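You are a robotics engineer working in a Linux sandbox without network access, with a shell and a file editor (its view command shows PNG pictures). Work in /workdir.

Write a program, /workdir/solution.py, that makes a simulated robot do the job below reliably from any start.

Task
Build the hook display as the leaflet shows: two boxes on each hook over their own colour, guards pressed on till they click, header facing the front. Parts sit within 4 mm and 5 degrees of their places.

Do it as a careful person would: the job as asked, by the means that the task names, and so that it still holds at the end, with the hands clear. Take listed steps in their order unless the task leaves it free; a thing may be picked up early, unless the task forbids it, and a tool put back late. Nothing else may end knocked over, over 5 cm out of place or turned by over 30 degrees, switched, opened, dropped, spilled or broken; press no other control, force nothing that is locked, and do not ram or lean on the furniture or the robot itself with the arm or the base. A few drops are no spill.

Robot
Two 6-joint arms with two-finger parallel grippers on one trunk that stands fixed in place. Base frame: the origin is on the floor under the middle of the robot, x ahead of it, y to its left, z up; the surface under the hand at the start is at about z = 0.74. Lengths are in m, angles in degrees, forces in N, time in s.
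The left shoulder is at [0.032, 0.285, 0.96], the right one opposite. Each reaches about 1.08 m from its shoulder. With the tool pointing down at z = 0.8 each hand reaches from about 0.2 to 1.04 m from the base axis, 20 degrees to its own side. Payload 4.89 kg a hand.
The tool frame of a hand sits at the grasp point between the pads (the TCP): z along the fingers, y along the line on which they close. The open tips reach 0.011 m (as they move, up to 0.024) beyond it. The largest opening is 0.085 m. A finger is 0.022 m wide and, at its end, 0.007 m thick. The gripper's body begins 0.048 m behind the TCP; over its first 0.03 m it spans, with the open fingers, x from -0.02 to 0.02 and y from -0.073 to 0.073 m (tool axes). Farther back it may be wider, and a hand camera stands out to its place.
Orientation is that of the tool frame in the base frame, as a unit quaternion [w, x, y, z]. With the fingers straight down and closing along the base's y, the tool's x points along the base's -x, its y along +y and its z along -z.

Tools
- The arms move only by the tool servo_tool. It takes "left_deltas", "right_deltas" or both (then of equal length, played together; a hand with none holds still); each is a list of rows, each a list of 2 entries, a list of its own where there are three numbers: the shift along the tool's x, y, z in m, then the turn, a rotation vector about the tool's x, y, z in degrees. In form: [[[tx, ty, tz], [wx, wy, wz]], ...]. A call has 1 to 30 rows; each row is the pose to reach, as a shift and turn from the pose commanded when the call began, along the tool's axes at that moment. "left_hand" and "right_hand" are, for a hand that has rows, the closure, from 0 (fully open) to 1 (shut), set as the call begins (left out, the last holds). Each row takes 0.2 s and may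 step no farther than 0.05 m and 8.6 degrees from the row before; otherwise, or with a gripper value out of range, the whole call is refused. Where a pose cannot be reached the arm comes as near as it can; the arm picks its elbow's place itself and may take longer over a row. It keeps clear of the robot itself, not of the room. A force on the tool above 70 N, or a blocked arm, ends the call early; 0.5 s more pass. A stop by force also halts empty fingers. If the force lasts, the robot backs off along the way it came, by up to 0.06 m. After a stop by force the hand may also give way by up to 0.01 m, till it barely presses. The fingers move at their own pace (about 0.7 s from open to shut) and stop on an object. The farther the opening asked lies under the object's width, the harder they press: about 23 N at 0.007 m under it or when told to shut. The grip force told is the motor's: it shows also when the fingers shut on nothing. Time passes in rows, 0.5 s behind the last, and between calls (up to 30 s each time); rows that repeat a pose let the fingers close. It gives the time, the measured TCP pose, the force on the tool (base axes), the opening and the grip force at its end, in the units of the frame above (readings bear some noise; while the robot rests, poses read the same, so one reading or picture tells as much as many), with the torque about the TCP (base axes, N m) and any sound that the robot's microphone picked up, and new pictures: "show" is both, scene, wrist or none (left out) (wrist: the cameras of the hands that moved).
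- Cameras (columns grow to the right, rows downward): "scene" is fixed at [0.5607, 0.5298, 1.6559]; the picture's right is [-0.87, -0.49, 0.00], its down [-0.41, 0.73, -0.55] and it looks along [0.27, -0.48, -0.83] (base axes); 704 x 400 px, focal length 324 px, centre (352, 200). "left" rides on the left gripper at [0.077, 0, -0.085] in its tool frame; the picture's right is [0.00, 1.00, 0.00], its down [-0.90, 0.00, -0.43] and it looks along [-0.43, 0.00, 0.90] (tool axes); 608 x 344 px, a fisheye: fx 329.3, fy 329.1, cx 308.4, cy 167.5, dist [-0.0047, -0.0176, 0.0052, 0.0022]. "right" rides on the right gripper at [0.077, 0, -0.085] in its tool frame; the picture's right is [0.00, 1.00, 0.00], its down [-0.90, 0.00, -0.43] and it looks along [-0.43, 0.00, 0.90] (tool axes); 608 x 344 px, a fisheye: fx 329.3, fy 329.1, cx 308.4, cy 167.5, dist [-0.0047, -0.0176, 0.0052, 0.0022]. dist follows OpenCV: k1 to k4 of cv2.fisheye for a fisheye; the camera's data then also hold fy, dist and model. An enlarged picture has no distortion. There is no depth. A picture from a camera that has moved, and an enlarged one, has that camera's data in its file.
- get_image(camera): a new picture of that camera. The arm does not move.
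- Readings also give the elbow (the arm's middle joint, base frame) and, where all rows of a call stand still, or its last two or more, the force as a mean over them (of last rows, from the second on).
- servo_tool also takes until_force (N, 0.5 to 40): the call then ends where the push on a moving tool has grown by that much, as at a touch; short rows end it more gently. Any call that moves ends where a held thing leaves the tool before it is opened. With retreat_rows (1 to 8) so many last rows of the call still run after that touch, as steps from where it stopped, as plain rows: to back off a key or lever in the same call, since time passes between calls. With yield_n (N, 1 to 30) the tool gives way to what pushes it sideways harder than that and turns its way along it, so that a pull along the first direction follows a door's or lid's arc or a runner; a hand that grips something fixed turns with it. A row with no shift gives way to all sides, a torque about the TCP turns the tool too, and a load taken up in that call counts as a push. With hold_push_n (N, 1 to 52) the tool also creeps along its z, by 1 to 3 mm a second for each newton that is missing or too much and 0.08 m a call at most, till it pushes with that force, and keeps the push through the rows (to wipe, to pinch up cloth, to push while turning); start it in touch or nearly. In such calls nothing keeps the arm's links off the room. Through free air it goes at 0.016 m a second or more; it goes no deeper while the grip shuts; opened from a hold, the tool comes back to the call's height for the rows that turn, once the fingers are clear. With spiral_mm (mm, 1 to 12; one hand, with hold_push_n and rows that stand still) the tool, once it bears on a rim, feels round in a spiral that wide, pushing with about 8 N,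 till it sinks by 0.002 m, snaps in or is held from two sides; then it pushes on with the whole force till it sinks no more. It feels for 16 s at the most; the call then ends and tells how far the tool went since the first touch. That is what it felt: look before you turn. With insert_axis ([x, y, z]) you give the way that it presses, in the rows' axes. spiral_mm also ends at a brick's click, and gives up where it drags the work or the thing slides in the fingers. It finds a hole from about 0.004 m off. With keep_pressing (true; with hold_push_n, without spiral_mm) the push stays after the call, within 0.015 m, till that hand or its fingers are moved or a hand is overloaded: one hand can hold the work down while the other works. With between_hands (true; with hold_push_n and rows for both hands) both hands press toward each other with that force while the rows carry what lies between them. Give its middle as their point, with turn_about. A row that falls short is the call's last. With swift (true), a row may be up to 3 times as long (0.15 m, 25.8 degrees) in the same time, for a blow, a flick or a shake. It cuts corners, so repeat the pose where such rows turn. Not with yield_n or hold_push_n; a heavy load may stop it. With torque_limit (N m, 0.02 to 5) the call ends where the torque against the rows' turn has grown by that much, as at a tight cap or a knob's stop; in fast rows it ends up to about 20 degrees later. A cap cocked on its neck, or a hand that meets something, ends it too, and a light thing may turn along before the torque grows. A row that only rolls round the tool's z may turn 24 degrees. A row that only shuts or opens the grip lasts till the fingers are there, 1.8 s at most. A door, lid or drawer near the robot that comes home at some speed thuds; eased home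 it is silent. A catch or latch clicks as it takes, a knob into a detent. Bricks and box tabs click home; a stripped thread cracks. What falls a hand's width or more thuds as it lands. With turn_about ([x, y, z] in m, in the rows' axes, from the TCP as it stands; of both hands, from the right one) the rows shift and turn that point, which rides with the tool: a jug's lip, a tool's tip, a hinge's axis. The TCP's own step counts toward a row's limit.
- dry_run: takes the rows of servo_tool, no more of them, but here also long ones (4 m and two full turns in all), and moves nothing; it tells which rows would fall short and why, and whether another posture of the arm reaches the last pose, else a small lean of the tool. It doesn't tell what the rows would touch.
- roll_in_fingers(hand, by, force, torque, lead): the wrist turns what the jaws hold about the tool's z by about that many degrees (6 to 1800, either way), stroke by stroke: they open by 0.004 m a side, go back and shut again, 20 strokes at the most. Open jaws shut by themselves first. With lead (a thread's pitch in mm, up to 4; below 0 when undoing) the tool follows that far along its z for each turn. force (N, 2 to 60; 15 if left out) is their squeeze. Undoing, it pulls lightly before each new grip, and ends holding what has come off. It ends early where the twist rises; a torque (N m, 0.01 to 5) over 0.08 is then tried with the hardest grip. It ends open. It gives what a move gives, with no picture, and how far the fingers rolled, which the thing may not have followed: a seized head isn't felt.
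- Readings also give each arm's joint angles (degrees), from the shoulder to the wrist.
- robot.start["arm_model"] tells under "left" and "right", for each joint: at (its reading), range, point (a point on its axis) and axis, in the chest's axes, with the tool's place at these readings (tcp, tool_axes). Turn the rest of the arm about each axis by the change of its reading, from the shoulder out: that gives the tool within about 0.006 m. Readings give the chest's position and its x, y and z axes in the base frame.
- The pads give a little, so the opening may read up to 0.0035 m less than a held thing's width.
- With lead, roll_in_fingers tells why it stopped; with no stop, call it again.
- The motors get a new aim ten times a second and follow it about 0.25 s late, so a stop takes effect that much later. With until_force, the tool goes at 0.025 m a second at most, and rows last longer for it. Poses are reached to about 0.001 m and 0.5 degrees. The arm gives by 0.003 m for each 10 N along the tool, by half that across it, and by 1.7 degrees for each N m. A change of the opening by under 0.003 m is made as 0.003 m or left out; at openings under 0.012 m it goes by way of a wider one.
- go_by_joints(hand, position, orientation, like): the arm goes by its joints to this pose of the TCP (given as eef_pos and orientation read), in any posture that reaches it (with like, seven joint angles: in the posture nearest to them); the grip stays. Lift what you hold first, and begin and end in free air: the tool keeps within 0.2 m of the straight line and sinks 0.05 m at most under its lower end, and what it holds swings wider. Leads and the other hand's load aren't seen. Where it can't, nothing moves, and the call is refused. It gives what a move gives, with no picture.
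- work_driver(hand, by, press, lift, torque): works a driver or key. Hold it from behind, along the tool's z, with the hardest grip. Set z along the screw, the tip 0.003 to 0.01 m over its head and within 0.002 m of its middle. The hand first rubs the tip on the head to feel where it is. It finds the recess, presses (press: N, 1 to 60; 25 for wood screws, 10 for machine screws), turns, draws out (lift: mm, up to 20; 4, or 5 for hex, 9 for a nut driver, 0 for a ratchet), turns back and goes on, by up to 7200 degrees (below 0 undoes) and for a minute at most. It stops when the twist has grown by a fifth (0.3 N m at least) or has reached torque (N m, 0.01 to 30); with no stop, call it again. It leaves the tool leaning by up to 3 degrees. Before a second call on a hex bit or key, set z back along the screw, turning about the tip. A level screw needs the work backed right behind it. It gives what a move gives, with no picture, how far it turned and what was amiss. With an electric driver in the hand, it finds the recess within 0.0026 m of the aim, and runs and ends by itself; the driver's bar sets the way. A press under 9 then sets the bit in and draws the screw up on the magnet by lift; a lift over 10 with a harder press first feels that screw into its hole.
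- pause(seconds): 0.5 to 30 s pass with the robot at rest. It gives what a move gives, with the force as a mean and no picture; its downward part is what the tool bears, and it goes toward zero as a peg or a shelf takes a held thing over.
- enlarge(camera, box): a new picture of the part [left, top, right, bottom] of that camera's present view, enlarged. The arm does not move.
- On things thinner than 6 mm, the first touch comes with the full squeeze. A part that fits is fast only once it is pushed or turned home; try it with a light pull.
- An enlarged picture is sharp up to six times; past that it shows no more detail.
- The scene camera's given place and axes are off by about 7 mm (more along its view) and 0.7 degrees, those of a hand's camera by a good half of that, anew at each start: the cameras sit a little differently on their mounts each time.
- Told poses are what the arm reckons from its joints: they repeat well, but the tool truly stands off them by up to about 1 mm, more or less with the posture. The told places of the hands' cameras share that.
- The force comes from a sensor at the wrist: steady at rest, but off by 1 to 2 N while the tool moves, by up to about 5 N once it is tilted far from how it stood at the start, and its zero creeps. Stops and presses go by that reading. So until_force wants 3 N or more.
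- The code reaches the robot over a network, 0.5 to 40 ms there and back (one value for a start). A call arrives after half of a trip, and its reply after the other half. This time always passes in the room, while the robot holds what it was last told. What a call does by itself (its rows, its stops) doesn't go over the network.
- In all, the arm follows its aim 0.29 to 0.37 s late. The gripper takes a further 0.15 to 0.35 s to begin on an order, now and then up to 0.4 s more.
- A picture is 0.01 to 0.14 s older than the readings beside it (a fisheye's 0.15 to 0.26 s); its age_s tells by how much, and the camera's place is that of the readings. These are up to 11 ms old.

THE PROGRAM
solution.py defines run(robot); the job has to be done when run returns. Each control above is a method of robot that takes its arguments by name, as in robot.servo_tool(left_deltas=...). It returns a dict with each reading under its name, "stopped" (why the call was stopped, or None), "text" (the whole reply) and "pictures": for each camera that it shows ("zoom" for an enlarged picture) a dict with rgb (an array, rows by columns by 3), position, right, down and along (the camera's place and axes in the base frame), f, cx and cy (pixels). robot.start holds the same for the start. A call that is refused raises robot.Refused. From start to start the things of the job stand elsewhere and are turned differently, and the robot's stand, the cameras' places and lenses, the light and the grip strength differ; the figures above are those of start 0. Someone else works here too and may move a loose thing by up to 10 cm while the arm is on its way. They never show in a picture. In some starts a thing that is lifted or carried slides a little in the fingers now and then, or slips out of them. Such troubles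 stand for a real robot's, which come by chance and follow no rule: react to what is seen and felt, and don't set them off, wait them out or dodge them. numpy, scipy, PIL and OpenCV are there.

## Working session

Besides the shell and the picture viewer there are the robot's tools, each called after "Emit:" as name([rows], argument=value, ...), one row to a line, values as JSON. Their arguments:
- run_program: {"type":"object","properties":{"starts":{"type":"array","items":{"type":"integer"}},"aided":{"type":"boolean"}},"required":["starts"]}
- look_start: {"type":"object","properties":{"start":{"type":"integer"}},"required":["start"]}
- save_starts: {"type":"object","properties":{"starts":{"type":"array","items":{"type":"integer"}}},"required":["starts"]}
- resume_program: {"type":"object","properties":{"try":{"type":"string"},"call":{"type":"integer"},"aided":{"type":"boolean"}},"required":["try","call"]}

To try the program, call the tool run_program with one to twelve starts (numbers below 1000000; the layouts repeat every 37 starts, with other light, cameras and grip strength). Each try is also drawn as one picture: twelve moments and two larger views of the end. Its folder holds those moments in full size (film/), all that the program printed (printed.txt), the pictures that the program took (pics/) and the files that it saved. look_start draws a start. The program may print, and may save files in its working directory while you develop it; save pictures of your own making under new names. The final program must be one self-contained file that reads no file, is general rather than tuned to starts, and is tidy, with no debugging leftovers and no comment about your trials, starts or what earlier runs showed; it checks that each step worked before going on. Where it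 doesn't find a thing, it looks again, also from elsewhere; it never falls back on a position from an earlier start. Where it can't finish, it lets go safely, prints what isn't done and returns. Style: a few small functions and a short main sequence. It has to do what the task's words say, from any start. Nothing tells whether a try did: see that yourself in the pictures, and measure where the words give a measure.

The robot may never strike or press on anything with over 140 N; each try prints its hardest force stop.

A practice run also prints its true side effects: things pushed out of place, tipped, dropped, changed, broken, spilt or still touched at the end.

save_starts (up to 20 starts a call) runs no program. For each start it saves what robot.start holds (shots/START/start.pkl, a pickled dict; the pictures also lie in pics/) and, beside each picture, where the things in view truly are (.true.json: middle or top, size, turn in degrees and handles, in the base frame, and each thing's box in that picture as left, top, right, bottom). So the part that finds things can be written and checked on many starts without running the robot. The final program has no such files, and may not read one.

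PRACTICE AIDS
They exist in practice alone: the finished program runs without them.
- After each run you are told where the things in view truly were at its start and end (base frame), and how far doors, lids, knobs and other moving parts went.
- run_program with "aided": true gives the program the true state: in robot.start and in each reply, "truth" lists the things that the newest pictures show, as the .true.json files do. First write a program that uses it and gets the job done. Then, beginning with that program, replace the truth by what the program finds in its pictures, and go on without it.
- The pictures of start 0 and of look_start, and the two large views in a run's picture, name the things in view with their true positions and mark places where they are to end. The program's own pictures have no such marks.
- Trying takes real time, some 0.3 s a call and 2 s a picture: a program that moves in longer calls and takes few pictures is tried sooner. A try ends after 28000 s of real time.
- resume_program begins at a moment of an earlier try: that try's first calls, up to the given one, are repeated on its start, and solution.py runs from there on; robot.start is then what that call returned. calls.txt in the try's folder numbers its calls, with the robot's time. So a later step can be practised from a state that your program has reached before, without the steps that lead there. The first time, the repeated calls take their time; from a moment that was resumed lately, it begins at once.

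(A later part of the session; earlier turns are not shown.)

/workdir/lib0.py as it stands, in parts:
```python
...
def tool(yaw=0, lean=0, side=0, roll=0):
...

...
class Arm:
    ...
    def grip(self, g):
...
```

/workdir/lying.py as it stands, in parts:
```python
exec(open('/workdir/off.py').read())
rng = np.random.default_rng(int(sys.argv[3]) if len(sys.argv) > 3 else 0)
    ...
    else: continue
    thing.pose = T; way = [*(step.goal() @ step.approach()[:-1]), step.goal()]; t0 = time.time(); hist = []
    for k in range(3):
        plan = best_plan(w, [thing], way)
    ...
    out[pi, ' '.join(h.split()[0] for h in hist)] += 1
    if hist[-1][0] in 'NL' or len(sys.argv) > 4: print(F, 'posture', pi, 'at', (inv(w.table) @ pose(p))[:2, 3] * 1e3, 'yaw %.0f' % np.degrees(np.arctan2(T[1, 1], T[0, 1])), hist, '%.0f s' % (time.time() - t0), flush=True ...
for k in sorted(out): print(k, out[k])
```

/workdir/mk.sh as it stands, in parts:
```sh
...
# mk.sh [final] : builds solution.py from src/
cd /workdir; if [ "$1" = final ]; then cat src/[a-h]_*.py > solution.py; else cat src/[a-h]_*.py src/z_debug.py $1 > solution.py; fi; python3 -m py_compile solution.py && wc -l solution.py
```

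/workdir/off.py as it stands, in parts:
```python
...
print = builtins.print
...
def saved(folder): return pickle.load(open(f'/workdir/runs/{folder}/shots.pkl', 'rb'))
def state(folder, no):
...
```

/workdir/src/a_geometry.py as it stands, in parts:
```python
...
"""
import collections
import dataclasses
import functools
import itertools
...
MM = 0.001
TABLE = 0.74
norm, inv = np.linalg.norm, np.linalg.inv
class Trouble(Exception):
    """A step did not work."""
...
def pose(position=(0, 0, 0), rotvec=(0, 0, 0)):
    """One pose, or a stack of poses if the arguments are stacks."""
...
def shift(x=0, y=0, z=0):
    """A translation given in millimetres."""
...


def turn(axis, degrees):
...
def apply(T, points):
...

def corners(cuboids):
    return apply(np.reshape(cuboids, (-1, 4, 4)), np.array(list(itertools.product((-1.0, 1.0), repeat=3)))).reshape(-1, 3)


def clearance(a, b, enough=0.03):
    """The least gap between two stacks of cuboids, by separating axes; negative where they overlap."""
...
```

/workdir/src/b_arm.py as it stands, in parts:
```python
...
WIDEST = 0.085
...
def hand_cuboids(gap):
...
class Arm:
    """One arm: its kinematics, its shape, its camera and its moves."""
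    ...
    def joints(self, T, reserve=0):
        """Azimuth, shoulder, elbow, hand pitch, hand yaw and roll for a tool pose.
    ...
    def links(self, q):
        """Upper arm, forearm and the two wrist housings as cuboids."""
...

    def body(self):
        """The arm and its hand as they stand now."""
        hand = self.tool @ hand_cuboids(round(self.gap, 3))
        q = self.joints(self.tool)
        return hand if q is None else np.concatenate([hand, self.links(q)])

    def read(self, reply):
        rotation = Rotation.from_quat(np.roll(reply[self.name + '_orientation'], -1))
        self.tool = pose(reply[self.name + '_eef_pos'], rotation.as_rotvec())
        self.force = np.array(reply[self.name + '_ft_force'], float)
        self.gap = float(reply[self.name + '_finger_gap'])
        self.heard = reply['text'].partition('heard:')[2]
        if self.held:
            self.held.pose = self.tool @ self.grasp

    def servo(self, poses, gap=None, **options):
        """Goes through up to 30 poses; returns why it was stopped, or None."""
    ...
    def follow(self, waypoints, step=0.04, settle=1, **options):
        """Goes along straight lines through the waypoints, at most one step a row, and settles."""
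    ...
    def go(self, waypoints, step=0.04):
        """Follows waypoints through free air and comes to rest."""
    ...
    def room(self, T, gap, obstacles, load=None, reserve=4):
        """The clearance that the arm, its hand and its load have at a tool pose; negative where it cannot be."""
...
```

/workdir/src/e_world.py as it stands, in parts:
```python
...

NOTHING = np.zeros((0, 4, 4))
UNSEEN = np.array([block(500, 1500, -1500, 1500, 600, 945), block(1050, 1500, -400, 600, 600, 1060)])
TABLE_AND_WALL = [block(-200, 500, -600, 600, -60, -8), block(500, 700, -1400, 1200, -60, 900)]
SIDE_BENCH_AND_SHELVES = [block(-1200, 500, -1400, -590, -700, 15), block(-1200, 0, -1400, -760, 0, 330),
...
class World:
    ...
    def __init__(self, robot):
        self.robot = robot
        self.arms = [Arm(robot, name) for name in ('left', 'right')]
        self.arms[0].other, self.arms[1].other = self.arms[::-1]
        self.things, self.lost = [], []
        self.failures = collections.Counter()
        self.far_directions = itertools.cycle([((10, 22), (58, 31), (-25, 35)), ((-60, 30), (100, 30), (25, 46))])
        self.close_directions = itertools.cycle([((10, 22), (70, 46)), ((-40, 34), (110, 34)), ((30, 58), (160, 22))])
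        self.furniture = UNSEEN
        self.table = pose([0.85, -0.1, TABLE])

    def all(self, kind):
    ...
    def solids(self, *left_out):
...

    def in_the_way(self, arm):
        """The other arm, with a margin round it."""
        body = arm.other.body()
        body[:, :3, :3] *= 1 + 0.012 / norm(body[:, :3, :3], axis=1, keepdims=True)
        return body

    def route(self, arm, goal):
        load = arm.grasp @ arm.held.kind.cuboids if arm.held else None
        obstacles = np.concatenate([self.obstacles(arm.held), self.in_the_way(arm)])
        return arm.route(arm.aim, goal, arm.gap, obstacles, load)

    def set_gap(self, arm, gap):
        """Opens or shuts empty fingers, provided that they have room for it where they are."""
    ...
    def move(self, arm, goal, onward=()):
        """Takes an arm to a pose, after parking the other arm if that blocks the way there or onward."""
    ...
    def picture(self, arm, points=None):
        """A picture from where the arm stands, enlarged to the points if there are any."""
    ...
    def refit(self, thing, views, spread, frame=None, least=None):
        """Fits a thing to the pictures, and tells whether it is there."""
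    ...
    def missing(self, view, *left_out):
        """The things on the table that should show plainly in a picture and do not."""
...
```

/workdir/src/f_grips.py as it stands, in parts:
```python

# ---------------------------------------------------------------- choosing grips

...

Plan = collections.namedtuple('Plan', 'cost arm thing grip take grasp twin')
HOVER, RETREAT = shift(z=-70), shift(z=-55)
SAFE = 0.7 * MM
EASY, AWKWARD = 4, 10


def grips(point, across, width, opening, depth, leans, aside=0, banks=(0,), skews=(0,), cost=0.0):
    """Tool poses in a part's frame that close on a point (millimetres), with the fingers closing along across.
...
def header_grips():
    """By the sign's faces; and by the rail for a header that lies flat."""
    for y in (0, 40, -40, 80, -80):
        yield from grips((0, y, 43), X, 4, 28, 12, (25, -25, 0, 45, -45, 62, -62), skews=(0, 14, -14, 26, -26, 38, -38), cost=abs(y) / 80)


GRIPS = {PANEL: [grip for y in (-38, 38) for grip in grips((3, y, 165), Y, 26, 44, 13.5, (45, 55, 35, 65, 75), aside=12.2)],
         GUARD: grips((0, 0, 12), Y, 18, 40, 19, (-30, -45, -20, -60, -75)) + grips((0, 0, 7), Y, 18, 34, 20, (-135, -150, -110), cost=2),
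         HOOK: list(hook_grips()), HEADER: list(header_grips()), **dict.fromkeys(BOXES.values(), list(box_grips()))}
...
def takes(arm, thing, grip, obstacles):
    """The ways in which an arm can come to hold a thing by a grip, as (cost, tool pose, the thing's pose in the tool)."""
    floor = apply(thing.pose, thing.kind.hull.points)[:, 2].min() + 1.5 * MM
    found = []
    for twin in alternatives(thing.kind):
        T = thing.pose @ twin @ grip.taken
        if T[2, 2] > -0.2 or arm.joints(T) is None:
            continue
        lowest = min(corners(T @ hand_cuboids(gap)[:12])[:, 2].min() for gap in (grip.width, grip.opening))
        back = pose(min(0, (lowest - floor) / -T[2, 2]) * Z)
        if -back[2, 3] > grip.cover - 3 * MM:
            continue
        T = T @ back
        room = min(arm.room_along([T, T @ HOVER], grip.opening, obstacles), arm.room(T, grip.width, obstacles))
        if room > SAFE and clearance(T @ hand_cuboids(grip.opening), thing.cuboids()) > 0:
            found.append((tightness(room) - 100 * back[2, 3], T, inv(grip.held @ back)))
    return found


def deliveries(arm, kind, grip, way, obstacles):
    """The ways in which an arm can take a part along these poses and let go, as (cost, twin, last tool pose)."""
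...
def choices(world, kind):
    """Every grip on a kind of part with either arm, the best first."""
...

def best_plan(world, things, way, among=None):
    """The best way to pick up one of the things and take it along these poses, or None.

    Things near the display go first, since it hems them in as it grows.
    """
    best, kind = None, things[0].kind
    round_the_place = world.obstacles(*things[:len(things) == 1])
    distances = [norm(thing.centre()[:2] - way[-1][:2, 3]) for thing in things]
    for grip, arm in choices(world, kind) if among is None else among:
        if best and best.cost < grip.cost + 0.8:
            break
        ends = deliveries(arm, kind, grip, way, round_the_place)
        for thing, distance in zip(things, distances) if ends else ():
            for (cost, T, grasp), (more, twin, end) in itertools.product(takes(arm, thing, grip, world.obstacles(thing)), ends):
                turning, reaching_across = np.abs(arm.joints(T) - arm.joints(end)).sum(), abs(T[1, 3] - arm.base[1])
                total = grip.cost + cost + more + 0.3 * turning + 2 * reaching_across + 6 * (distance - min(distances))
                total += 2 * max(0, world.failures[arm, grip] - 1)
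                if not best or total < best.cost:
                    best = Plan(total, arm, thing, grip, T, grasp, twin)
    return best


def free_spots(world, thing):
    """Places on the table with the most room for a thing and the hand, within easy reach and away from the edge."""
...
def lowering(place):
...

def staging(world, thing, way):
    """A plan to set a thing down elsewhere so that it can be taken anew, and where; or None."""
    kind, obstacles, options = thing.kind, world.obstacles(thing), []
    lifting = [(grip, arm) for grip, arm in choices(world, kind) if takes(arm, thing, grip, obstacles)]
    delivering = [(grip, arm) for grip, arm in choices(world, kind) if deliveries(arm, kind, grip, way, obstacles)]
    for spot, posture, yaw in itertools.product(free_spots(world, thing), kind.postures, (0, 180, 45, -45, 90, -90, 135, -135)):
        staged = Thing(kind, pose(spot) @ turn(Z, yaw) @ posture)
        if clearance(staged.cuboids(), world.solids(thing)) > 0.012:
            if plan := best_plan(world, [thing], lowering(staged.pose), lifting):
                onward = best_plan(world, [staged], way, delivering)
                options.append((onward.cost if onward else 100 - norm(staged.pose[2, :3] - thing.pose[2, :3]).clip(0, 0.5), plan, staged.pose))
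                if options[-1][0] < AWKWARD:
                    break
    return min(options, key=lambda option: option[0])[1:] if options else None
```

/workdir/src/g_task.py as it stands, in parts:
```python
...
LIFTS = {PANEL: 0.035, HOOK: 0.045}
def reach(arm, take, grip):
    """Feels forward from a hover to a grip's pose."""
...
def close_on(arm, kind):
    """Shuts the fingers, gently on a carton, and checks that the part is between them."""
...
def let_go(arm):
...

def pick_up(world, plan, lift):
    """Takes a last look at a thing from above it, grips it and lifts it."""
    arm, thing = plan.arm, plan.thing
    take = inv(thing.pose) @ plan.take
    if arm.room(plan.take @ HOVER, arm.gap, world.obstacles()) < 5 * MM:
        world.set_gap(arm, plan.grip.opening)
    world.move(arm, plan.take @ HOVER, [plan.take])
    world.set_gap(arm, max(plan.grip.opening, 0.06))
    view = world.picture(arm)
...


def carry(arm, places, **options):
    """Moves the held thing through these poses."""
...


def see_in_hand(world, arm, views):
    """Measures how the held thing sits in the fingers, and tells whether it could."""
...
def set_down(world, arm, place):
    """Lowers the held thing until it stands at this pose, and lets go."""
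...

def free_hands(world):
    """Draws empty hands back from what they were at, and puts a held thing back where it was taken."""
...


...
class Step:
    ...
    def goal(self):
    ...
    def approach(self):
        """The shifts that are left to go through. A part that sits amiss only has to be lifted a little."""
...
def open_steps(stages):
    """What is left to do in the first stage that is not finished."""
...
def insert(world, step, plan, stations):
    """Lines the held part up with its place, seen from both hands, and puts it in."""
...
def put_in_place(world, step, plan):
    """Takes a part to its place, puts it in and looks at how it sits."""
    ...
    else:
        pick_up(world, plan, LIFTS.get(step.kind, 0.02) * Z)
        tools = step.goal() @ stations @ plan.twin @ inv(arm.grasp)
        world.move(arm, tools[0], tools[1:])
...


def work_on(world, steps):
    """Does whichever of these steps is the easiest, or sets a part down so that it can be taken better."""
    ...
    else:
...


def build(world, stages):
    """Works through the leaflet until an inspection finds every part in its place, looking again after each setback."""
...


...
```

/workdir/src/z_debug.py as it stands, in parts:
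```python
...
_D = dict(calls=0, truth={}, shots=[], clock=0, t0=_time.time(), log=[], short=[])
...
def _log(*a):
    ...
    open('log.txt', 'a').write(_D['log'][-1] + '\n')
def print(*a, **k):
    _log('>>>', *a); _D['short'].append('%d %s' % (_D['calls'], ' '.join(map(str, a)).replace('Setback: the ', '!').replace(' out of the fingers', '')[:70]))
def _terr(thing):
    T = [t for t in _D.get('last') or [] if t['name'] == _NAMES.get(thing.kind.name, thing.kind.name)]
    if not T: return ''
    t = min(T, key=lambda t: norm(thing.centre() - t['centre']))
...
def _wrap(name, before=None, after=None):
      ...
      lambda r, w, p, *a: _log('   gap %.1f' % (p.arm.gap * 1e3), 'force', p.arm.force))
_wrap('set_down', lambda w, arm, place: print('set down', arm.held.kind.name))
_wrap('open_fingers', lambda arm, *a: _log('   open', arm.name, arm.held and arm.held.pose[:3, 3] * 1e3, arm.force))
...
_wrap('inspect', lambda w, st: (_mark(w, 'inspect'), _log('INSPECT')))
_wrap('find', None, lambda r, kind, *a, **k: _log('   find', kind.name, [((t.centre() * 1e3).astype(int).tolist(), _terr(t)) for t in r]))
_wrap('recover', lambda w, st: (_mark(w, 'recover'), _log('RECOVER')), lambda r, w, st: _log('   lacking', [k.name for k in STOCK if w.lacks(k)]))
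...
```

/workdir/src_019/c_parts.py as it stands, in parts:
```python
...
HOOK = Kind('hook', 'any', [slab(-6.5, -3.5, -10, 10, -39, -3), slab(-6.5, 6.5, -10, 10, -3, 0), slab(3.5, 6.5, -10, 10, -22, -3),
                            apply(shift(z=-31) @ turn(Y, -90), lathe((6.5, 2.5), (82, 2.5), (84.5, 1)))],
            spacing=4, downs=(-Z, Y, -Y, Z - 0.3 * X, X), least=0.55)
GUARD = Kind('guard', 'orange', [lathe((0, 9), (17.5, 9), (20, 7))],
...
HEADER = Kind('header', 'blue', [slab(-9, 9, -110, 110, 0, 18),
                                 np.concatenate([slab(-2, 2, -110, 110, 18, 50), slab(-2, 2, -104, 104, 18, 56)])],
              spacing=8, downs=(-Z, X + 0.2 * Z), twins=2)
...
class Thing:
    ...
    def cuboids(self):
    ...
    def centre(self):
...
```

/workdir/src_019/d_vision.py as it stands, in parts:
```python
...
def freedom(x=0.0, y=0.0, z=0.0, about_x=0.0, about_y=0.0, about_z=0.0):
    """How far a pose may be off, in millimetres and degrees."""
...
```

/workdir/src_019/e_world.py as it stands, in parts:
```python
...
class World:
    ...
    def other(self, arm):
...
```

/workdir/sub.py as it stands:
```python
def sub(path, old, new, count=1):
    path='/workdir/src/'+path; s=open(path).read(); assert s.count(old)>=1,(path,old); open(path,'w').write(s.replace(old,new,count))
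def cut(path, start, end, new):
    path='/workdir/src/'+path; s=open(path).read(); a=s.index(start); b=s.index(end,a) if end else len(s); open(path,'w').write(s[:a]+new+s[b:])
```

```bash
cd /workdir && python3 - <<'E'
import sys; sys.path.insert(0,'/workdir')
from sub import *
f='f_grips.py'
cut(f,"def staging",None,'''def cost_from(world, thing, place, way, among):
    """What the best plan for a thing would cost if it stood at this pose; without a plan, less if it has been turned over."""
    now, thing.pose = thing.pose, place
    plan = best_plan(world, [thing], way, among)
    thing.pose = now
    return plan.cost if plan else 100 - min(0.5, norm(place[2, :3] - now[2, :3]))


def staging(world, thing, way):
    """A plan to set a thing down elsewhere so that it can be taken anew, and where; or None."""
    kind, obstacles, options = thing.kind, world.obstacles(thing), []
    lifting = [(grip, arm) for grip, arm in choices(world, kind) if takes(arm, thing, grip, obstacles)]
    delivering = [(grip, arm) for grip, arm in choices(world, kind) if deliveries(arm, kind, grip, way, obstacles)]
    for spot, posture, yaw in itertools.product(free_spots(world, thing), kind.postures, (0, 180, 45, -45, 90, -90, 135, -135)):
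        place = pose(spot) @ turn(Z, yaw) @ posture
        if clearance(place @ kind.cuboids, world.solids(thing)) > 0.012:
            if plan := best_plan(world, [thing], lowering(place), lifting):
                options.append((cost_from(world, thing, place, way, delivering), plan, place))
                if options[-1][0] < AWKWARD:
                    break
    return min(options, key=lambda option: option[0])[1:] if options else None
''')
E
export OMP_NUM_THREADS=1; (timeout 560 python3 lying.py hook 80 0 v > v/hook.txt 2>&1 & timeout 500 python3 lying.py box 60 0 v > v/box.txt 2>&1 ; wait); grep -E "LOOP|^\(" v/hook.txt | cut -c1-130 ; echo; grep -E "LOOP|^\(" v/box.txt | cut -c1-130
```

```text
022_start38 posture 3 at [  85.  -188.9] yaw 16 ['stage 6 to 3', 'stage 4 to 3', 'stage 4 to 3', 'LOOP'] 68 s
022_start46 posture 3 at [  14.3 -357.6] yaw 5 ['stage 5 to 3', 'stage 5 to 3', 'stage 5 to 3', 'LOOP'] 62 s
022_start48 posture 3 at [  79.8 -234.4] yaw 10 ['stage 8 to 3', 'stage 4 to 3', 'stage 4 to 3', 'LOOP'] 78 s
022_start46 posture 3 at [  12.  -178.3] yaw -68 ['stage 7 to 3', 'stage 4 to 3', 'stage 4 to 3', 'LOOP'] 76 s

022_start48 posture 1 at [ 81.6 162.3] yaw -109 ['stage 7 to 1', 'stage 2 to 1', 'stage 2 to 1', 'LOOP'] 20 s
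(np.int64(0), 'direct') 20
(np.int64(0), 'stage direct') 2
(np.int64(1), 'NONE') 1
(np.int64(1), 'direct') 11
(np.int64(1), 'stage direct') 6
(np.int64(1), 'stage stage stage LOOP') 1
(np.int64(2), 'NONE') 3
(np.int64(2), 'stage direct') 13
(np.int64(2), 'stage stage direct') 3
```

```bash
cd /workdir && cat > t1.py <<'E'
exec(open('/workdir/off.py').read())
def show(w,thing,step,n=3):
    way=[*(step.goal() @ step.approach()[:-1]), step.goal()]; kind=thing.kind
    for k in range(n):
        obstacles=w.obstacles(thing)
        L=[(g,a) for g,a in choices(w,kind) if takes(a,thing,g,obstacles)]
        D=[(g,a) for g,a in choices(w,kind) if deliveries(a,kind,g,way,obstacles)]
        print('at',thing.centre()*1e3,'lift',[(a.name[0],GRIPS[kind].index(g)) for g,a in L][:20],'deliver',len(D), ''.join(sorted({a.name[0] for g,a in D})))
        for spot in free_spots(w,thing):
            print('  ',spot*1e3,[[int(bool(best_plan(w,[thing],lowering(pose(spot)@turn(Z,y)@P),L))) for y in range(0,360,45)].count(1) for P in kind.postures], [clearance(pose(spot)@P@kind.cuboids,w.solids(thing))>0.012 for P in kind.postures][:1])
        p,place=staging(w,thing,way); print('  ->',p.arm.name,GRIPS[kind].index(p.grip)); thing.pose=place
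F='022_start46'
w,stages=state(F,[s for s in saved(F)['states'] if s['tag']=='work'][2]['no']); step=open_steps(stages)[0]
thing=[t for t in w.all(HOOK) if not t.on_display][0]
thing.pose=w.table@pose([0.012,-0.178,0])@turn(Z,158)@HOOK.postures[3]; show(w,thing,step,2)
F='022_start48'
for no in (207,221):
  w,stages=state(F,no); step=open_steps(stages)[0]
  thing=[t for t in w.all(step.kind) if not t.on_display][0]
  thing.pose=w.table@pose([0.0816,0.1623,0])@turn(Z,199)@step.kind.postures[1]; show(w,thing,step,2)
E
python3 t1.py
```

```text
at [ 855.  -226.5  746.7] lift [('r', 218), ('r', 222), ('l', 219), ('r', 219), ('r', 223)] deliver 120 lr
   [ 733.  -468.5  740. ] [0, 0, 0, 8, 0] [True]
   [ 853.  -528.5  740. ] [0, 0, 0, 8, 0] [True]
   [883.  341.5 740. ] [0, 0, 0, 3, 0] [True]
   [ 733.  -318.5  740. ] [0, 0, 0, 8, 0] [np.True_]
  -> right 218
at [ 733.  -468.5  746.7] lift [('r', 218), ('r', 88), ('r', 220), ('r', 222), ('r', 224), ('r', 90), ('r', 106), ('r', 221), ('r', 89), ('r', 223), ('r', 225), ('r', 107), ('r', 233), ('r', 297), ('r', 265), ('r', 329), ('r', 241), ('r', 305), ('r', 273), ('r', 337)] deliver 120 lr
   [ 733.  -468.5  740. ] [0, 0, 0, 8, 0] [True]
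   [ 853.  -528.5  740. ] [0, 0, 0, 8, 0] [True]
   [ 733.  -318.5  740. ] [0, 0, 0, 8, 0] [np.True_]
   [883.  341.5 740. ] [0, 0, 0, 0, 0] [True]
  -> right 218
at [878.4 163.4 751. ] lift [('l', 74), ('l', 92), ('l', 110), ('l', 128), ('l', 75), ('l', 93), ('l', 111), ('l', 129)] deliver 56 lr
   [776.8 271.1 740. ] [0, 8, 0] [True]
   [746.8 391.1 740. ] [0, 8, 0] [True]
   [ 746.8 -478.9  740. ] [0, 0, 0] [True]
   [896.8 211.1 740. ] [0, 8, 0] [True]
  -> left 74
at [776.8 271.1 751. ] lift [('l', 8), ('l', 38), ('l', 74), ('l', 110), ('l', 40), ('l', 76), ('l', 112), ('l', 42), ('l', 78), ('l', 114), ('r', 114), ('r', 132), ('l', 57), ('l', 93), ('l', 129), ('l', 44), ('r', 44), ('r', 62), ('l', 80), ('r', 80)] deliver 56 lr
   [776.8 271.1 740. ] [6, 7, 0] [True]
   [746.8 391.1 740. ] [6, 7, 0] [True]
   [ 716.8 -478.9  740. ] [0, 7, 0] [True]
   [896.8 211.1 740. ] [4, 7, 0] [True]
  -> left 8
at [878.4 163.4 751. ] lift [('l', 74), ('l', 92), ('l', 110), ('l', 128), ('l', 75), ('l', 93), ('l', 111), ('l', 129)] deliver 56 lr
   [776.8 271.1 740. ] [0, 8, 0] [True]
   [746.8 391.1 740. ] [0, 8, 0] [True]
   [ 746.8 -478.9  740. ] [0, 0, 0] [True]
   [896.8 211.1 740. ] [0, 8, 0] [True]
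  -> left 74
at [776.8 271.1 751. ] lift [('l', 8), ('l', 38), ('l', 74), ('l', 110), ('l', 40), ('l', 76), ('l', 112), ('l', 42), ('l', 78), ('l', 114), ('r', 114), ('r', 132), ('l', 57), ('l', 93), ('l', 129), ('l', 44), ('r', 44), ('r', 62), ('l', 80), ('r', 80)] deliver 56 lr
   [776.8 271.1 740. ] [6, 7, 0] [True]
   [746.8 391.1 740. ] [6, 7, 0] [True]
   [ 716.8 -478.9  740. ] [0, 7, 0] [True]
   [896.8 211.1 740. ] [4, 7, 0] [True]
  -> left 8
```

```bash
cd /workdir && python3 - <<'E'
import sys; sys.path.insert(0,'/workdir')
from sub import *
f='f_grips.py'
sub(f,'''    """What the best plan for a thing would cost if it stood at this pose; without a plan, less if it has been turned over."""''','''    """What the best plan for a thing would cost if it stood at this pose. Without a plan, any change is worth a try."""''',1)
sub(f,"else 100 - min(0.5, norm(place[2, :3] - now[2, :3]))","else 100 + world.dice.random() - (norm(place[2, :3] - now[2, :3]) > 0.3)",1)
sub('e_world.py',"        self.failures = collections.Counter()\n","        self.failures, self.dice = collections.Counter(), np.random.default_rng(0)\n",1)
s=open('/workdir/lying.py').read()
s=s.replace("for k in range(3):","for k in range(5):").replace("    thing.pose = T; way","    if os.environ.get('ONLY') and pi != int(os.environ['ONLY']): continue\n    thing.pose = T; way").replace("print(F, 'posture'","print(F, step.name, 'posture'")
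open('/workdir/lying.py','w').write(s)
E
export OMP_NUM_THREADS=1; (ONLY=3 timeout 560 python3 lying.py hook 80 0 v > v/hook.txt 2>&1 & ONLY=1 timeout 500 python3 lying.py box 60 0 v > v/box.txt 2>&1 ; wait); cat v/hook.txt | cut -c1-170 ; echo; grep -E "stage|^\(" v/box.txt | cut -c1-170
```

```text
022_start45 hook over yellow posture 3 at [89.1 11.7] yaw -6 ['NONE 0 lifts near 6'] 2 s
022_start38 hook over teal posture 3 at [  85.  -188.9] yaw 16 ['stage 6 to 3', 'stage 5 to 3', 'stage 5 to 3', 'stage 6 to 4', 'direct 2'] 96 s
022_start44 hook over yellow posture 3 at [ 85.  -98.4] yaw 179 ['stage 8 to 3', 'stage 7 to 3', 'stage 6 to 4', 'direct 2'] 64 s
022_start38 hook over yellow posture 3 at [  10.2 -191.1] yaw -92 ['stage 8 to 4', 'direct 2'] 9 s
022_start46 hook over red posture 3 at [  14.3 -357.6] yaw 5 ['stage 5 to 3', 'stage 7 to 4', 'direct 1'] 32 s
022_start44 hook over red posture 3 at [ -27.4 -265.9] yaw -67 ['stage 6 to 4', 'direct 2'] 11 s
022_start48 hook over yellow posture 3 at [ -29.4 -167.8] yaw -123 ['stage 13 to 4', 'direct 2'] 12 s
022_start48 hook over red posture 3 at [  79.8 -234.4] yaw 10 ['stage 6 to 3', 'stage 5 to 3', 'stage 6 to 4', 'direct 2'] 73 s
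022_start38 hook over teal posture 3 at [  14.8 -198.7] yaw -12 ['stage 7 to 4', 'direct 2'] 11 s
022_start44 hook over yellow posture 3 at [  29.9 -189.9] yaw -21 ['stage 19 to 4', 'direct 2'] 11 s
022_start45 hook over teal posture 3 at [112.7  84.3] yaw -15 ['NONE 0 lifts near 22'] 3 s
022_start46 hook over red posture 3 at [  12.  -178.3] yaw -68 ['stage 7 to 3', 'stage 5 to 3', 'stage 5 to 3', 'stage 6 to 3', 'stage 14 to 4', 'LOOP'] 99 s
022_start38 hook over red posture 3 at [ 102.5 -158.4] yaw -60 ['stage 8 to 4', 'direct 2'] 9 s
(np.int64(3), 'NONE') 2
(np.int64(3), 'stage direct') 6
(np.int64(3), 'stage stage direct') 1
(np.int64(3), 'stage stage stage direct') 2
(np.int64(3), 'stage stage stage stage direct') 1
(np.int64(3), 'stage stage stage stage stage LOOP') 1

022_start47 front yellow box posture 1 at [ 11.  192.5] yaw -155 ['stage 6 to 1', 'direct 3'] 2 s
022_start47 front teal box posture 1 at [ 34.4 405.6] yaw 22 ['stage 25 to 0', 'direct 1'] 2 s
022_start46 front red box posture 1 at [-25.3 200.5] yaw -170 ['stage 6 to 1', 'direct 3'] 2 s
022_start46 rear yellow box posture 1 at [ 70.2 179.6] yaw -143 ['stage 6 to 1', 'direct 3'] 4 s
022_start48 rear yellow box posture 1 at [ 81.6 162.3] yaw -109 ['stage 11 to 1', 'stage 6 to 1', 'stage 6 to 1', 'stage 6 to 1', 'stage 11 to 1', 'LOOP'] 44 s
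022_start46 front red box posture 1 at [ 69.8 217.5] yaw -33 ['stage 6 to 1', 'direct 7'] 2 s
022_start48 rear red box posture 1 at [ 79.3 221.4] yaw 63 ['stage 7 to 1', 'direct 7'] 2 s
(np.int64(1), 'NONE') 1
(np.int64(1), 'direct') 11
(np.int64(1), 'stage direct') 6
(np.int64(1), 'stage stage stage stage stage LOOP') 1
```

```bash
cd /workdir && python3 - <<'E'
import sys; sys.path.insert(0,'/workdir')
from sub import *
f='f_grips.py'; g='g_task.py'
sub('c_parts.py',"downs=(-Z, Y, -Y, Z - 0.3 * X, X)","downs=(-Z, Y, -Y, X - 0.6 * Z, X, Z - 0.3 * X)",1)
sub('a_geometry.py',"def corners(cuboids):",'''def widened(cuboids, margin):
    wider = cuboids.copy()
    wider[:, :3, :3] *= 1 + margin / norm(cuboids[:, :3, :3], axis=1, keepdims=True)
    return wider


def corners(cuboids):''',1)
cut('b_arm.py',"    def body(self):","    def read(",'''    def shape(self, T, gap):
        """The arm and its hand at a tool pose, as cuboids."""
        hand, q = T @ hand_cuboids(round(gap, 3)), self.joints(T)
        return hand if q is None else np.concatenate([hand, self.links(q)])

    def body(self):
        return self.shape(self.tool, self.gap)

''')
cut('e_world.py',"    def in_the_way(","    def route(",'''    def in_the_way(self, arm):
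        """The other arm, with a margin round it."""
        return widened(arm.other.body(), ARM_MARGIN)

''')
sub('e_world.py',"NOTHING = np.zeros((0, 4, 4))\n","NOTHING = np.zeros((0, 4, 4))\nARM_MARGIN = 0.012\n",1)
sub(f,'''skews=(0, 14, -14, 26, -26, 38, -38), cost=abs(y) / 80)
''','''skews=(0, 14, -14, 26, -26, 38, -38), cost=abs(y) / 80)
    for y, side in itertools.product((45, -45, 75, -75, 0), (1, -1)):
        yield from grips((9 * side, y, 9), X, 18, 32, 18.3, (0,), banks=(90 * side, 105 * side, 75 * side), cost=3)
        yield from grips((9 * side, y, 9), X, 18, 32, 20.5, (20, -20), banks=(90 * side,), cost=4)
''',1)
sub(f,"if -back[2, 3] > grip.cover - 3 * MM:","if -back[2, 3] > max(0, grip.cover - 3 * MM):",1)
sub(f,"def best_plan(world, things, way, among=None):","def best_plan(world, things, way, among=None, holder=NOTHING):",1)
sub(f,"""            for (cost, T, grasp), (more, twin, end) in itertools.product(takes(arm, thing, grip, world.obstacles(thing)), ends):
""","""            starts = takes(arm, thing, grip, np.concatenate([world.obstacles(thing), holder]))
            for (cost, T, grasp), (more, twin, end) in itertools.product(starts, ends):
""",1)
cut(f,"def cost_from",None,'''def resting_places(world, thing):
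    """Poses in which a thing could be set down on the table."""
    for spot, posture, yaw in itertools.product(free_spots(world, thing), thing.kind.postures, YAWS):
        place = pose(spot) @ turn(Z, yaw) @ posture
        if clearance(place @ thing.kind.cuboids, world.solids(thing)) > 0.012:
            yield place


def usable_choices(world, thing, way):
    """The grips and arms that can lift a thing as it lies, and those that can take it along these poses."""
    obstacles, every = world.obstacles(thing), choices(world, thing.kind)
    return ([(grip, arm) for grip, arm in every if takes(arm, thing, grip, obstacles)],
            [(grip, arm) for grip, arm in every if deliveries(arm, thing.kind, grip, way, obstacles)])


def plan_from(world, thing, place, *arguments):
    """The best plan for a thing if it stood at this pose."""
    now, thing.pose = thing.pose, place
    plan = best_plan(world, [thing], *arguments)
    thing.pose = now
    return plan


def staging(world, thing, way):
    """A plan to set a thing down so that it can be taken anew, and where. If no one move helps, any change is tried."""
    lifting, delivering = usable_choices(world, thing, way)
    options = []
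    for place in resting_places(world, thing):
        if plan := best_plan(world, [thing], lowering(place), lifting):
            onward = plan_from(world, thing, place, way, delivering)
            turned_over = norm(place[2, :3] - thing.pose[2, :3]) > 0.3
            options.append((onward.cost if onward else 100 + world.dice.random() - turned_over, plan, place))
            if options[-1][0] < AWKWARD:
                break
    if not options:
        raise Trouble(f'there is no grip on the {thing.kind.name}')
    return min(options, key=lambda option: option[0])[1:]


def handover(world, thing, way):
    """A plan to hold a thing up, where, and a plan for the other hand to take it from there along these poses; or None."""
    lifting, delivering = usable_choices(world, thing, way)
    spots = sorted(free_spots(world, thing) + [apply(world.table, np.array([0, y, 0.02])) for y in (0.26, -0.26)], key=lambda p: abs(p[1]))
    for height, spot, tilt, yaw in itertools.product((0.1, 0.2), spots, (45, -45, 20, -20), YAWS):
        place = pose(spot + height * Z) @ turn(Z, yaw) @ turn(Y, tilt)
        if clearance(place @ thing.kind.cuboids, world.obstacles(thing)) > 0.02 and (first := best_plan(world, [thing], [place], lifting)):
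            holder = widened(first.arm.shape(place @ inv(first.grasp), WIDEST), 2 * ARM_MARGIN)
            second = plan_from(world, thing, place, way, [choice for choice in delivering if choice[1] is not first.arm], holder)
            if second and second.cost < AWKWARD:
                return first, place, second
    return None
''')
sub(f,"EASY, AWKWARD = 4, 10\n","EASY, AWKWARD = 4, 10\nYAWS = (0, 180, 45, -45, 90, -90, 135, -135)\n",1)
E
cat > t1.py <<'E'
exec(open('/workdir/off.py').read())
for g in GRIPS[HEADER][490::8][:4]: print(np.round(g.held[:3,:],3).tolist(), g.cover)
rng=np.random.default_rng(int(sys.argv[1]))
for n in range(int(sys.argv[2])):
    F='022_start%d'%(38,44,45,46,47,48)[n%6]
    for s in [s for s in saved(F)['states'] if s['tag']=='work'][::-1]:
        w,stages=state(F,s['no']); st=open_steps(stages)
        if st and st[0].kind is HEADER: break
    step=st[0]; thing=w.all(HEADER)[0]; way=[*(step.goal() @ step.approach()[:-1]), step.goal()]
    for _ in range(500):
        share = rng.uniform(0, 1); p = share * thing.centre() + (1 - share) * step.goal()[:3, 3] + rng.normal(0, 0.05, 3); p[2] = TABLE
        T = pose(p) @ turn(Z, rng.normal(0, 35)+180*rng.integers(2)) @ HEADER.postures[1] @ HEADER.twins[rng.integers(2)]
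        if clearance(T @ HEADER.cuboids, w.obstacles(thing)) > 0.002: break
    thing.pose=T; t0=time.time(); L,D=usable_choices(w,thing,way); r=handover(w,thing,way)
    print(F,p*1e3,'lifts',len(L),r and (r[0].arm.name,'%.1f'%r[0].cost,r[1][:3,3]*1e3,r[1][:3,2],'%.1f'%r[2].cost),'%.0f s'%(time.time()-t0),flush=True)
E
export OMP_NUM_THREADS=1; (timeout 500 python3 t1.py 0 12 > v/a.txt 2>&1 & timeout 500 python3 t1.py 1 12 > v/b.txt 2>&1; wait); cat v/a.txt; tail -n +5 v/b.txt
```

```text
[[-0.0, -0.0, -1.0, 0.027], [-1.0, 0.0, 0.0, 0.045], [0.0, 1.0, -0.0, 0.009]] 0.0055615384615384615
[[0.342, -0.0, -0.94, 0.028], [-0.94, 0.0, -0.342, 0.052], [0.0, 1.0, -0.0, 0.009]] 0.003361538461538461
[[0.342, -0.0, 0.94, -0.028], [-0.94, 0.0, 0.342, 0.038], [-0.0, -1.0, -0.0, 0.009]] 0.003361538461538461
[[0.0, -0.259, -0.966, 0.027], [1.0, 0.0, 0.0, -0.045], [0.0, -0.966, 0.259, 0.004]] 0.0055615384615384615
022_start38 [1026.4  -58.8  740. ] lifts 0 None 3 s
022_start44 [941.6  91.  740. ] lifts 12 ('left', '7.4', array([794.8, 206.3, 860. ]), array([-0.5, -0.5,  0.7]), '2.7') 6 s
022_start45 [791.1 101.1 740. ] lifts 48 ('left', '7.6', array([686.9,  90.3, 840. ]), array([-0.7,  0. ,  0.7]), '1.9') 6 s
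022_start46 [937.4 210.2 740. ] lifts 8 ('left', '7.4', array([733. , 191.5, 840. ]), array([-0.5, -0.5,  0.7]), '2.8') 4 s
022_start47 [853.7 164.5 740. ] lifts 47 ('left', '7.5', array([887.8, 140.8, 840. ]), array([-0.5, -0.5,  0.7]), '3.1') 4 s
022_start48 [920.  197.3 740. ] lifts 24 ('left', '6.8', array([716.8, 241.1, 840. ]), array([-0.5, -0.5,  0.7]), '2.7') 5 s
022_start38 [999.6 -51.7 740. ] lifts 0 None 3 s
022_start44 [903.7 220.5 740. ] lifts 26 ('left', '6.6', array([714.8, 186.3, 840. ]), array([0.7, 0. , 0.7]), '4.3') 4 s
022_start45 [915.2 244.7 740. ] lifts 10 ('left', '6.7', array([796.9, 110.3, 860. ]), array([0.7, 0. , 0.7]), '4.3') 5 s
022_start46 [731.2 194.3 740. ] lifts 47 ('left', '6.7', array([733. , 281.5, 840. ]), array([-0. , -0.7,  0.7]), '2.8') 28 s
022_start47 [824.3 180.9 740. ] lifts 41 ('left', '8.1', array([847.8, 160.8, 860. ]), array([-0.5, -0.5,  0.7]), '3.3') 13 s
022_start48 [960.6 148.7 740. ] lifts 6 ('left', '7.9', array([716.8, 241.1, 840. ]), array([-0.5, -0.5,  0.7]), '3.3') 6 s
022_start38 [1005.  -19.  740.] lifts 2 ('left', '8.3', array([849.5, 159.2, 860. ]), array([ 0. , -0.7,  0.7]), '3.4') 6 s
022_start44 [958.8 146.  740. ] lifts 16 ('left', '6.5', array([794.8, 206.3, 860. ]), array([-0.5, -0.5,  0.7]), '1.8') 6 s
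022_start45 [778.4 230.4 740. ] lifts 44 ('left', '7.1', array([796.9, 110.3, 860. ]), array([-0.5, -0.5,  0.7]), '1.7') 7 s
022_start46 [788.6 283.8 740. ] lifts 38 ('left', '8.1', array([843. , 211.5, 860. ]), array([-0.5, -0.5,  0.7]), '5.3') 5 s
022_start47 [807.  151.4 740. ] lifts 40 ('left', '7.5', array([887.8, 140.8, 840. ]), array([-0.5, -0.5,  0.7]), '3.4') 8 s
022_start48 [985.8 281.  740. ] lifts 22 ('left', '6.9', array([716.8, 241.1, 840. ]), array([ 0. , -0.7,  0.7]), '3.6') 9 s
022_start38 [1036.4   -0.1  740. ] lifts 0 None 3 s
022_start44 [928.1 169.7 740. ] lifts 22 ('left', '6.8', array([794.8, 206.3, 860. ]), array([ 0. , -0.7,  0.7]), '2.6') 12 s
022_start45 [961.9 247.5 740. ] lifts 24 ('left', '6.2', array([796.9, 110.3, 860. ]), array([-0.5, -0.5,  0.7]), '1.7') 6 s
022_start46 [804.3 285.6 740. ] lifts 44 ('left', '6.9', array([793. , 281.5, 840. ]), array([-0.5, -0.5,  0.7]), '2.5') 15 s
022_start47 [842.6 189.9 740. ] lifts 48 ('left', '7.3', array([887.8, 140.8, 840. ]), array([-0.5, -0.5,  0.7]), '3.4') 10 s
022_start48 [902.5 219.1 740. ] lifts 30 ('left', '7.2', array([716.8, 241.1, 840. ]), array([-0.7,  0. ,  0.7]), '2.1') 5 s
```

```bash
cd /workdir && python3 - <<'E'
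import sys; sys.path.insert(0,'/workdir')
from sub import *
f='f_grips.py'; g='g_task.py'
sub(f,"""        yield from grips((9 * side, y, 9), X, 18, 32, 18.3, (0,), banks=(90 * side, 105 * side, 75 * side), cost=3)
        yield from grips((9 * side, y, 9), X, 18, 32, 20.5, (20, -20), banks=(90 * side,), cost=4)
""","""        for depth, leans, skews in ((18.3, (0,), (0, 12, -12)), (20.5, (20, -20), (0,)), (15.5, (0,), (26, -26))):
            yield from grips((9 * side, y, 9), X, 18, 32, depth, leans, banks=(90 * side,), skews=skews, cost=3)
""",1)
cut(g,"def pick_up","def carry",'''def take_hold(world, plan):
    """Takes a last look at a thing from above it and grips it. If the other hand holds it, that one then lets go."""
    arm, thing = plan.arm, plan.thing
    if arm.room(plan.take @ HOVER, arm.gap, world.obstacles()) < 5 * MM:
        world.set_gap(arm, plan.grip.opening)
    world.move(arm, plan.take @ HOVER, [plan.take])
    world.set_gap(arm, max(plan.grip.opening, 0.06))
    view = world.picture(arm)
    if arm.other.held:
        see_in_hand(world, arm.other, [view, world.picture(arm.other)])
    elif not thing.on_display and not world.refit(thing, [view], freedom(2.5, 2.5, 0.4, 0.5, 0.5, 3)):
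        raise Trouble(f'the {thing.kind.name} is not where it was')
    for gone in world.missing(view, thing):
        raise Trouble(f'a {gone.kind.name} is not where it was')
    reach(arm, thing.pose @ inv(plan.start) @ plan.take, plan.grip)
    close_on(arm, thing.kind)
    arm.held, arm.grasp, arm.held_gap, arm.taken_from = thing, plan.grasp, arm.gap, arm.tool @ plan.grasp
    if arm.other.held:
        let_go(arm.other)


def pick_up(world, plan, lift=None):
    take_hold(world, plan)
    plan.arm.go([pose(LIFTS.get(plan.thing.kind, 0.02) * Z if lift is None else lift) @ plan.arm.aim], step=0.012)


def hold_up(world, plan, place):
    """Picks a thing up and holds it at this pose."""
    pick_up(world, plan)
    world.move(plan.arm, place @ inv(plan.grasp))


''')
sub(f,"'cost arm thing grip take grasp twin'","'cost arm thing start grip take grasp twin'",1)
sub(f,"Plan(total, arm, thing, grip, T, grasp, twin)","Plan(total, arm, thing, thing.pose, grip, T, grasp, twin)",1)
cut(g,"def free_hands","# ------",'''def put_away(world, arm):
    """Sets the held thing down where it was taken, or else on a free spot; failing that, on whatever lies below it."""
    thing = arm.held
    grip = dataclasses.replace(arm.grip, held=inv(arm.grasp))
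    others = (place @ twin for place in resting_places(world, thing) if not thing.on_display
              for _, twin, _ in deliveries(arm, thing.kind, grip, lowering(place), world.obstacles(thing))[:1])
    supported = thing.on_display or apply(arm.taken_from, thing.kind.hull.points)[:, 2].min() < TABLE + 0.03
    for place in itertools.chain([arm.taken_from] * int(supported), itertools.islice(others, 5)):
        try:
            return set_down(world, arm, place)
        except Trouble as trouble:
            print(f'Could not set the {thing.kind.name} down there: {trouble}.')
            if not arm.held:
                return
    arm.follow([shift(z=-300) @ arm.aim], step=0.005, until_force=7)
    thing.dropped = True
    let_go(arm)


def free_hands(world):
    """Draws empty hands back from what they were at, and puts a held thing away."""
    for arm in sorted(world.arms, key=lambda arm: arm.held is not None):
        if arm.held:
            put_away(world, arm)
        elif arm.grip:
            let_go(arm)


''')
sub(g,"""        pick_up(world, plan, LIFTS.get(step.kind, 0.02) * Z)
        tools""","""        pick_up(world, plan)
        tools""",1)
cut(g,"def work_on","def build",'''@contextlib.contextmanager
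def trying(world, plan):
    """Counts it against a plan's grip if what is done with it fails."""
    world.failures[plan.arm, plan.grip] += 1
    yield
    world.failures[plan.arm, plan.grip] -= 1


def regrip(world, step, thing, way):
    """Gets at a part that no single grip takes to its place: by passing it from hand to hand, or by setting it down."""
    if thing.kind is HEADER and thing.pose[2, 2] < 0.5 and (passing := handover(world, thing, way)):
        first, place, second = passing
        with trying(world, first), trying(world, second):
            hold_up(world, first, place)
            put_in_place(world, step, second)
    else:
        plan, place = staging(world, thing, way)
        with trying(world, plan):
            pick_up(world, plan)
            set_down(world, plan.arm, place @ plan.twin)


def work_on(world, steps):
    """Does whichever of these steps is the easiest."""
    options = []
    for step in steps:
        things = [step.thing] if step.thing else [thing for thing in world.all(step.kind) if not thing.on_display]
        way = [*(step.goal() @ step.approach()[:-1]), step.goal() @ shift(x=step.lead)]
        if things:
            options.append((best_plan(world, things, way), step, things, way))
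            if options[-1][0] and options[-1][0].cost < EASY:
                break
    if not options:
        raise Trouble(f'no {steps[0].kind.name} has been found')
    plan, step, things, way = min(options, key=lambda option: option[0].cost if option[0] else 100 + world.dice.random())
    if plan and (plan.cost < 2 * AWKWARD or step.thing):
        with trying(world, plan):
            put_in_place(world, step, plan)
    elif step.thing:
        raise Trouble(f'there is no grip on the {step.name}')
    else:
        regrip(world, step, things[world.dice.integers(len(things))], way)


''')
sub('a_geometry.py',"import collections\n","import collections\nimport contextlib\n",1)
E
./mk.sh
```

```text
1822 solution.py
```

```bash
cd /workdir && python3 - <<'E'
import sys; sys.path.insert(0,'/workdir')
from sub import *
sub('g_task.py',"""            print(f'Could not set the {thing.kind.name} down there: {trouble}.')
            if not arm.held:
                return
""","""            if not arm.held:
                raise
            print(f'Could not set the {thing.kind.name} down there: {trouble}.')
""",1)
sub('z_debug.py',"_wrap('set_down',","_wrap('hold_up', lambda w, p, place: print('handover'))\n_wrap('set_down',",1)
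sub('z_debug.py',"_log('   find', kind.name, [((t.centre() * 1e3).astype(int).tolist(), _terr(t)) for t in r])","_log('   find', kind.name, [((t.centre() * 1e3).astype(int).tolist(), _terr(t), np.round(t.pose[2, :3], 1).tolist()) for t in r])",1)
sub('z_debug.py',"def print(*a, **k):\n","def print(*a, **k):\n    if str(a[0]).startswith('Setback'):\n        _D['same'] = _D.get('same', 0) + 1 if _D.get('prev') == a else 0; _D['prev'] = a\n        if _D['same'] >= 3: globals()['PATIENCE'] = 0\n",1)
E
cat > drop.py <<'E'

# forced drops, to practise the recovery
PATIENCE = 30
_QUOTA = {'hook': 2, 'box': 2, 'guard': 2, 'header': 1, 'panel': 0}; _CHANCE = {'hook': 0.55, 'box': 0.35, 'guard': 0.5, 'header': 1, 'panel': 1}
_go = Arm.go
def _dropping(arm, waypoints, step=0.04):
    rng = _D.setdefault('rng', np.random.default_rng(int(abs(arm.tool[:3, 3].sum()) * 1e6)))
    key = arm.held and arm.held.kind.name.split()[-1]
    if arm.held and not arm.held.on_display and len(waypoints) > 3 and _QUOTA[key] and rng.random() < _CHANCE[key]:
        _QUOTA[key] -= 1; n = rng.integers(2, len(waypoints)); thing = arm.held
        arm.follow(waypoints[:n], step, settle=0); print('DROP', key, (thing.centre() * 1e3).astype(int)); arm.held = None
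        arm.servo([arm.aim], arm.gap + 0.014); thing.dropped = True
        raise Trouble(f'the {thing.kind.name} was dropped')
    _go(arm, waypoints, step)
Arm.go = _dropping
E
./mk.sh drop.py
```

```text
1841 solution.py
```

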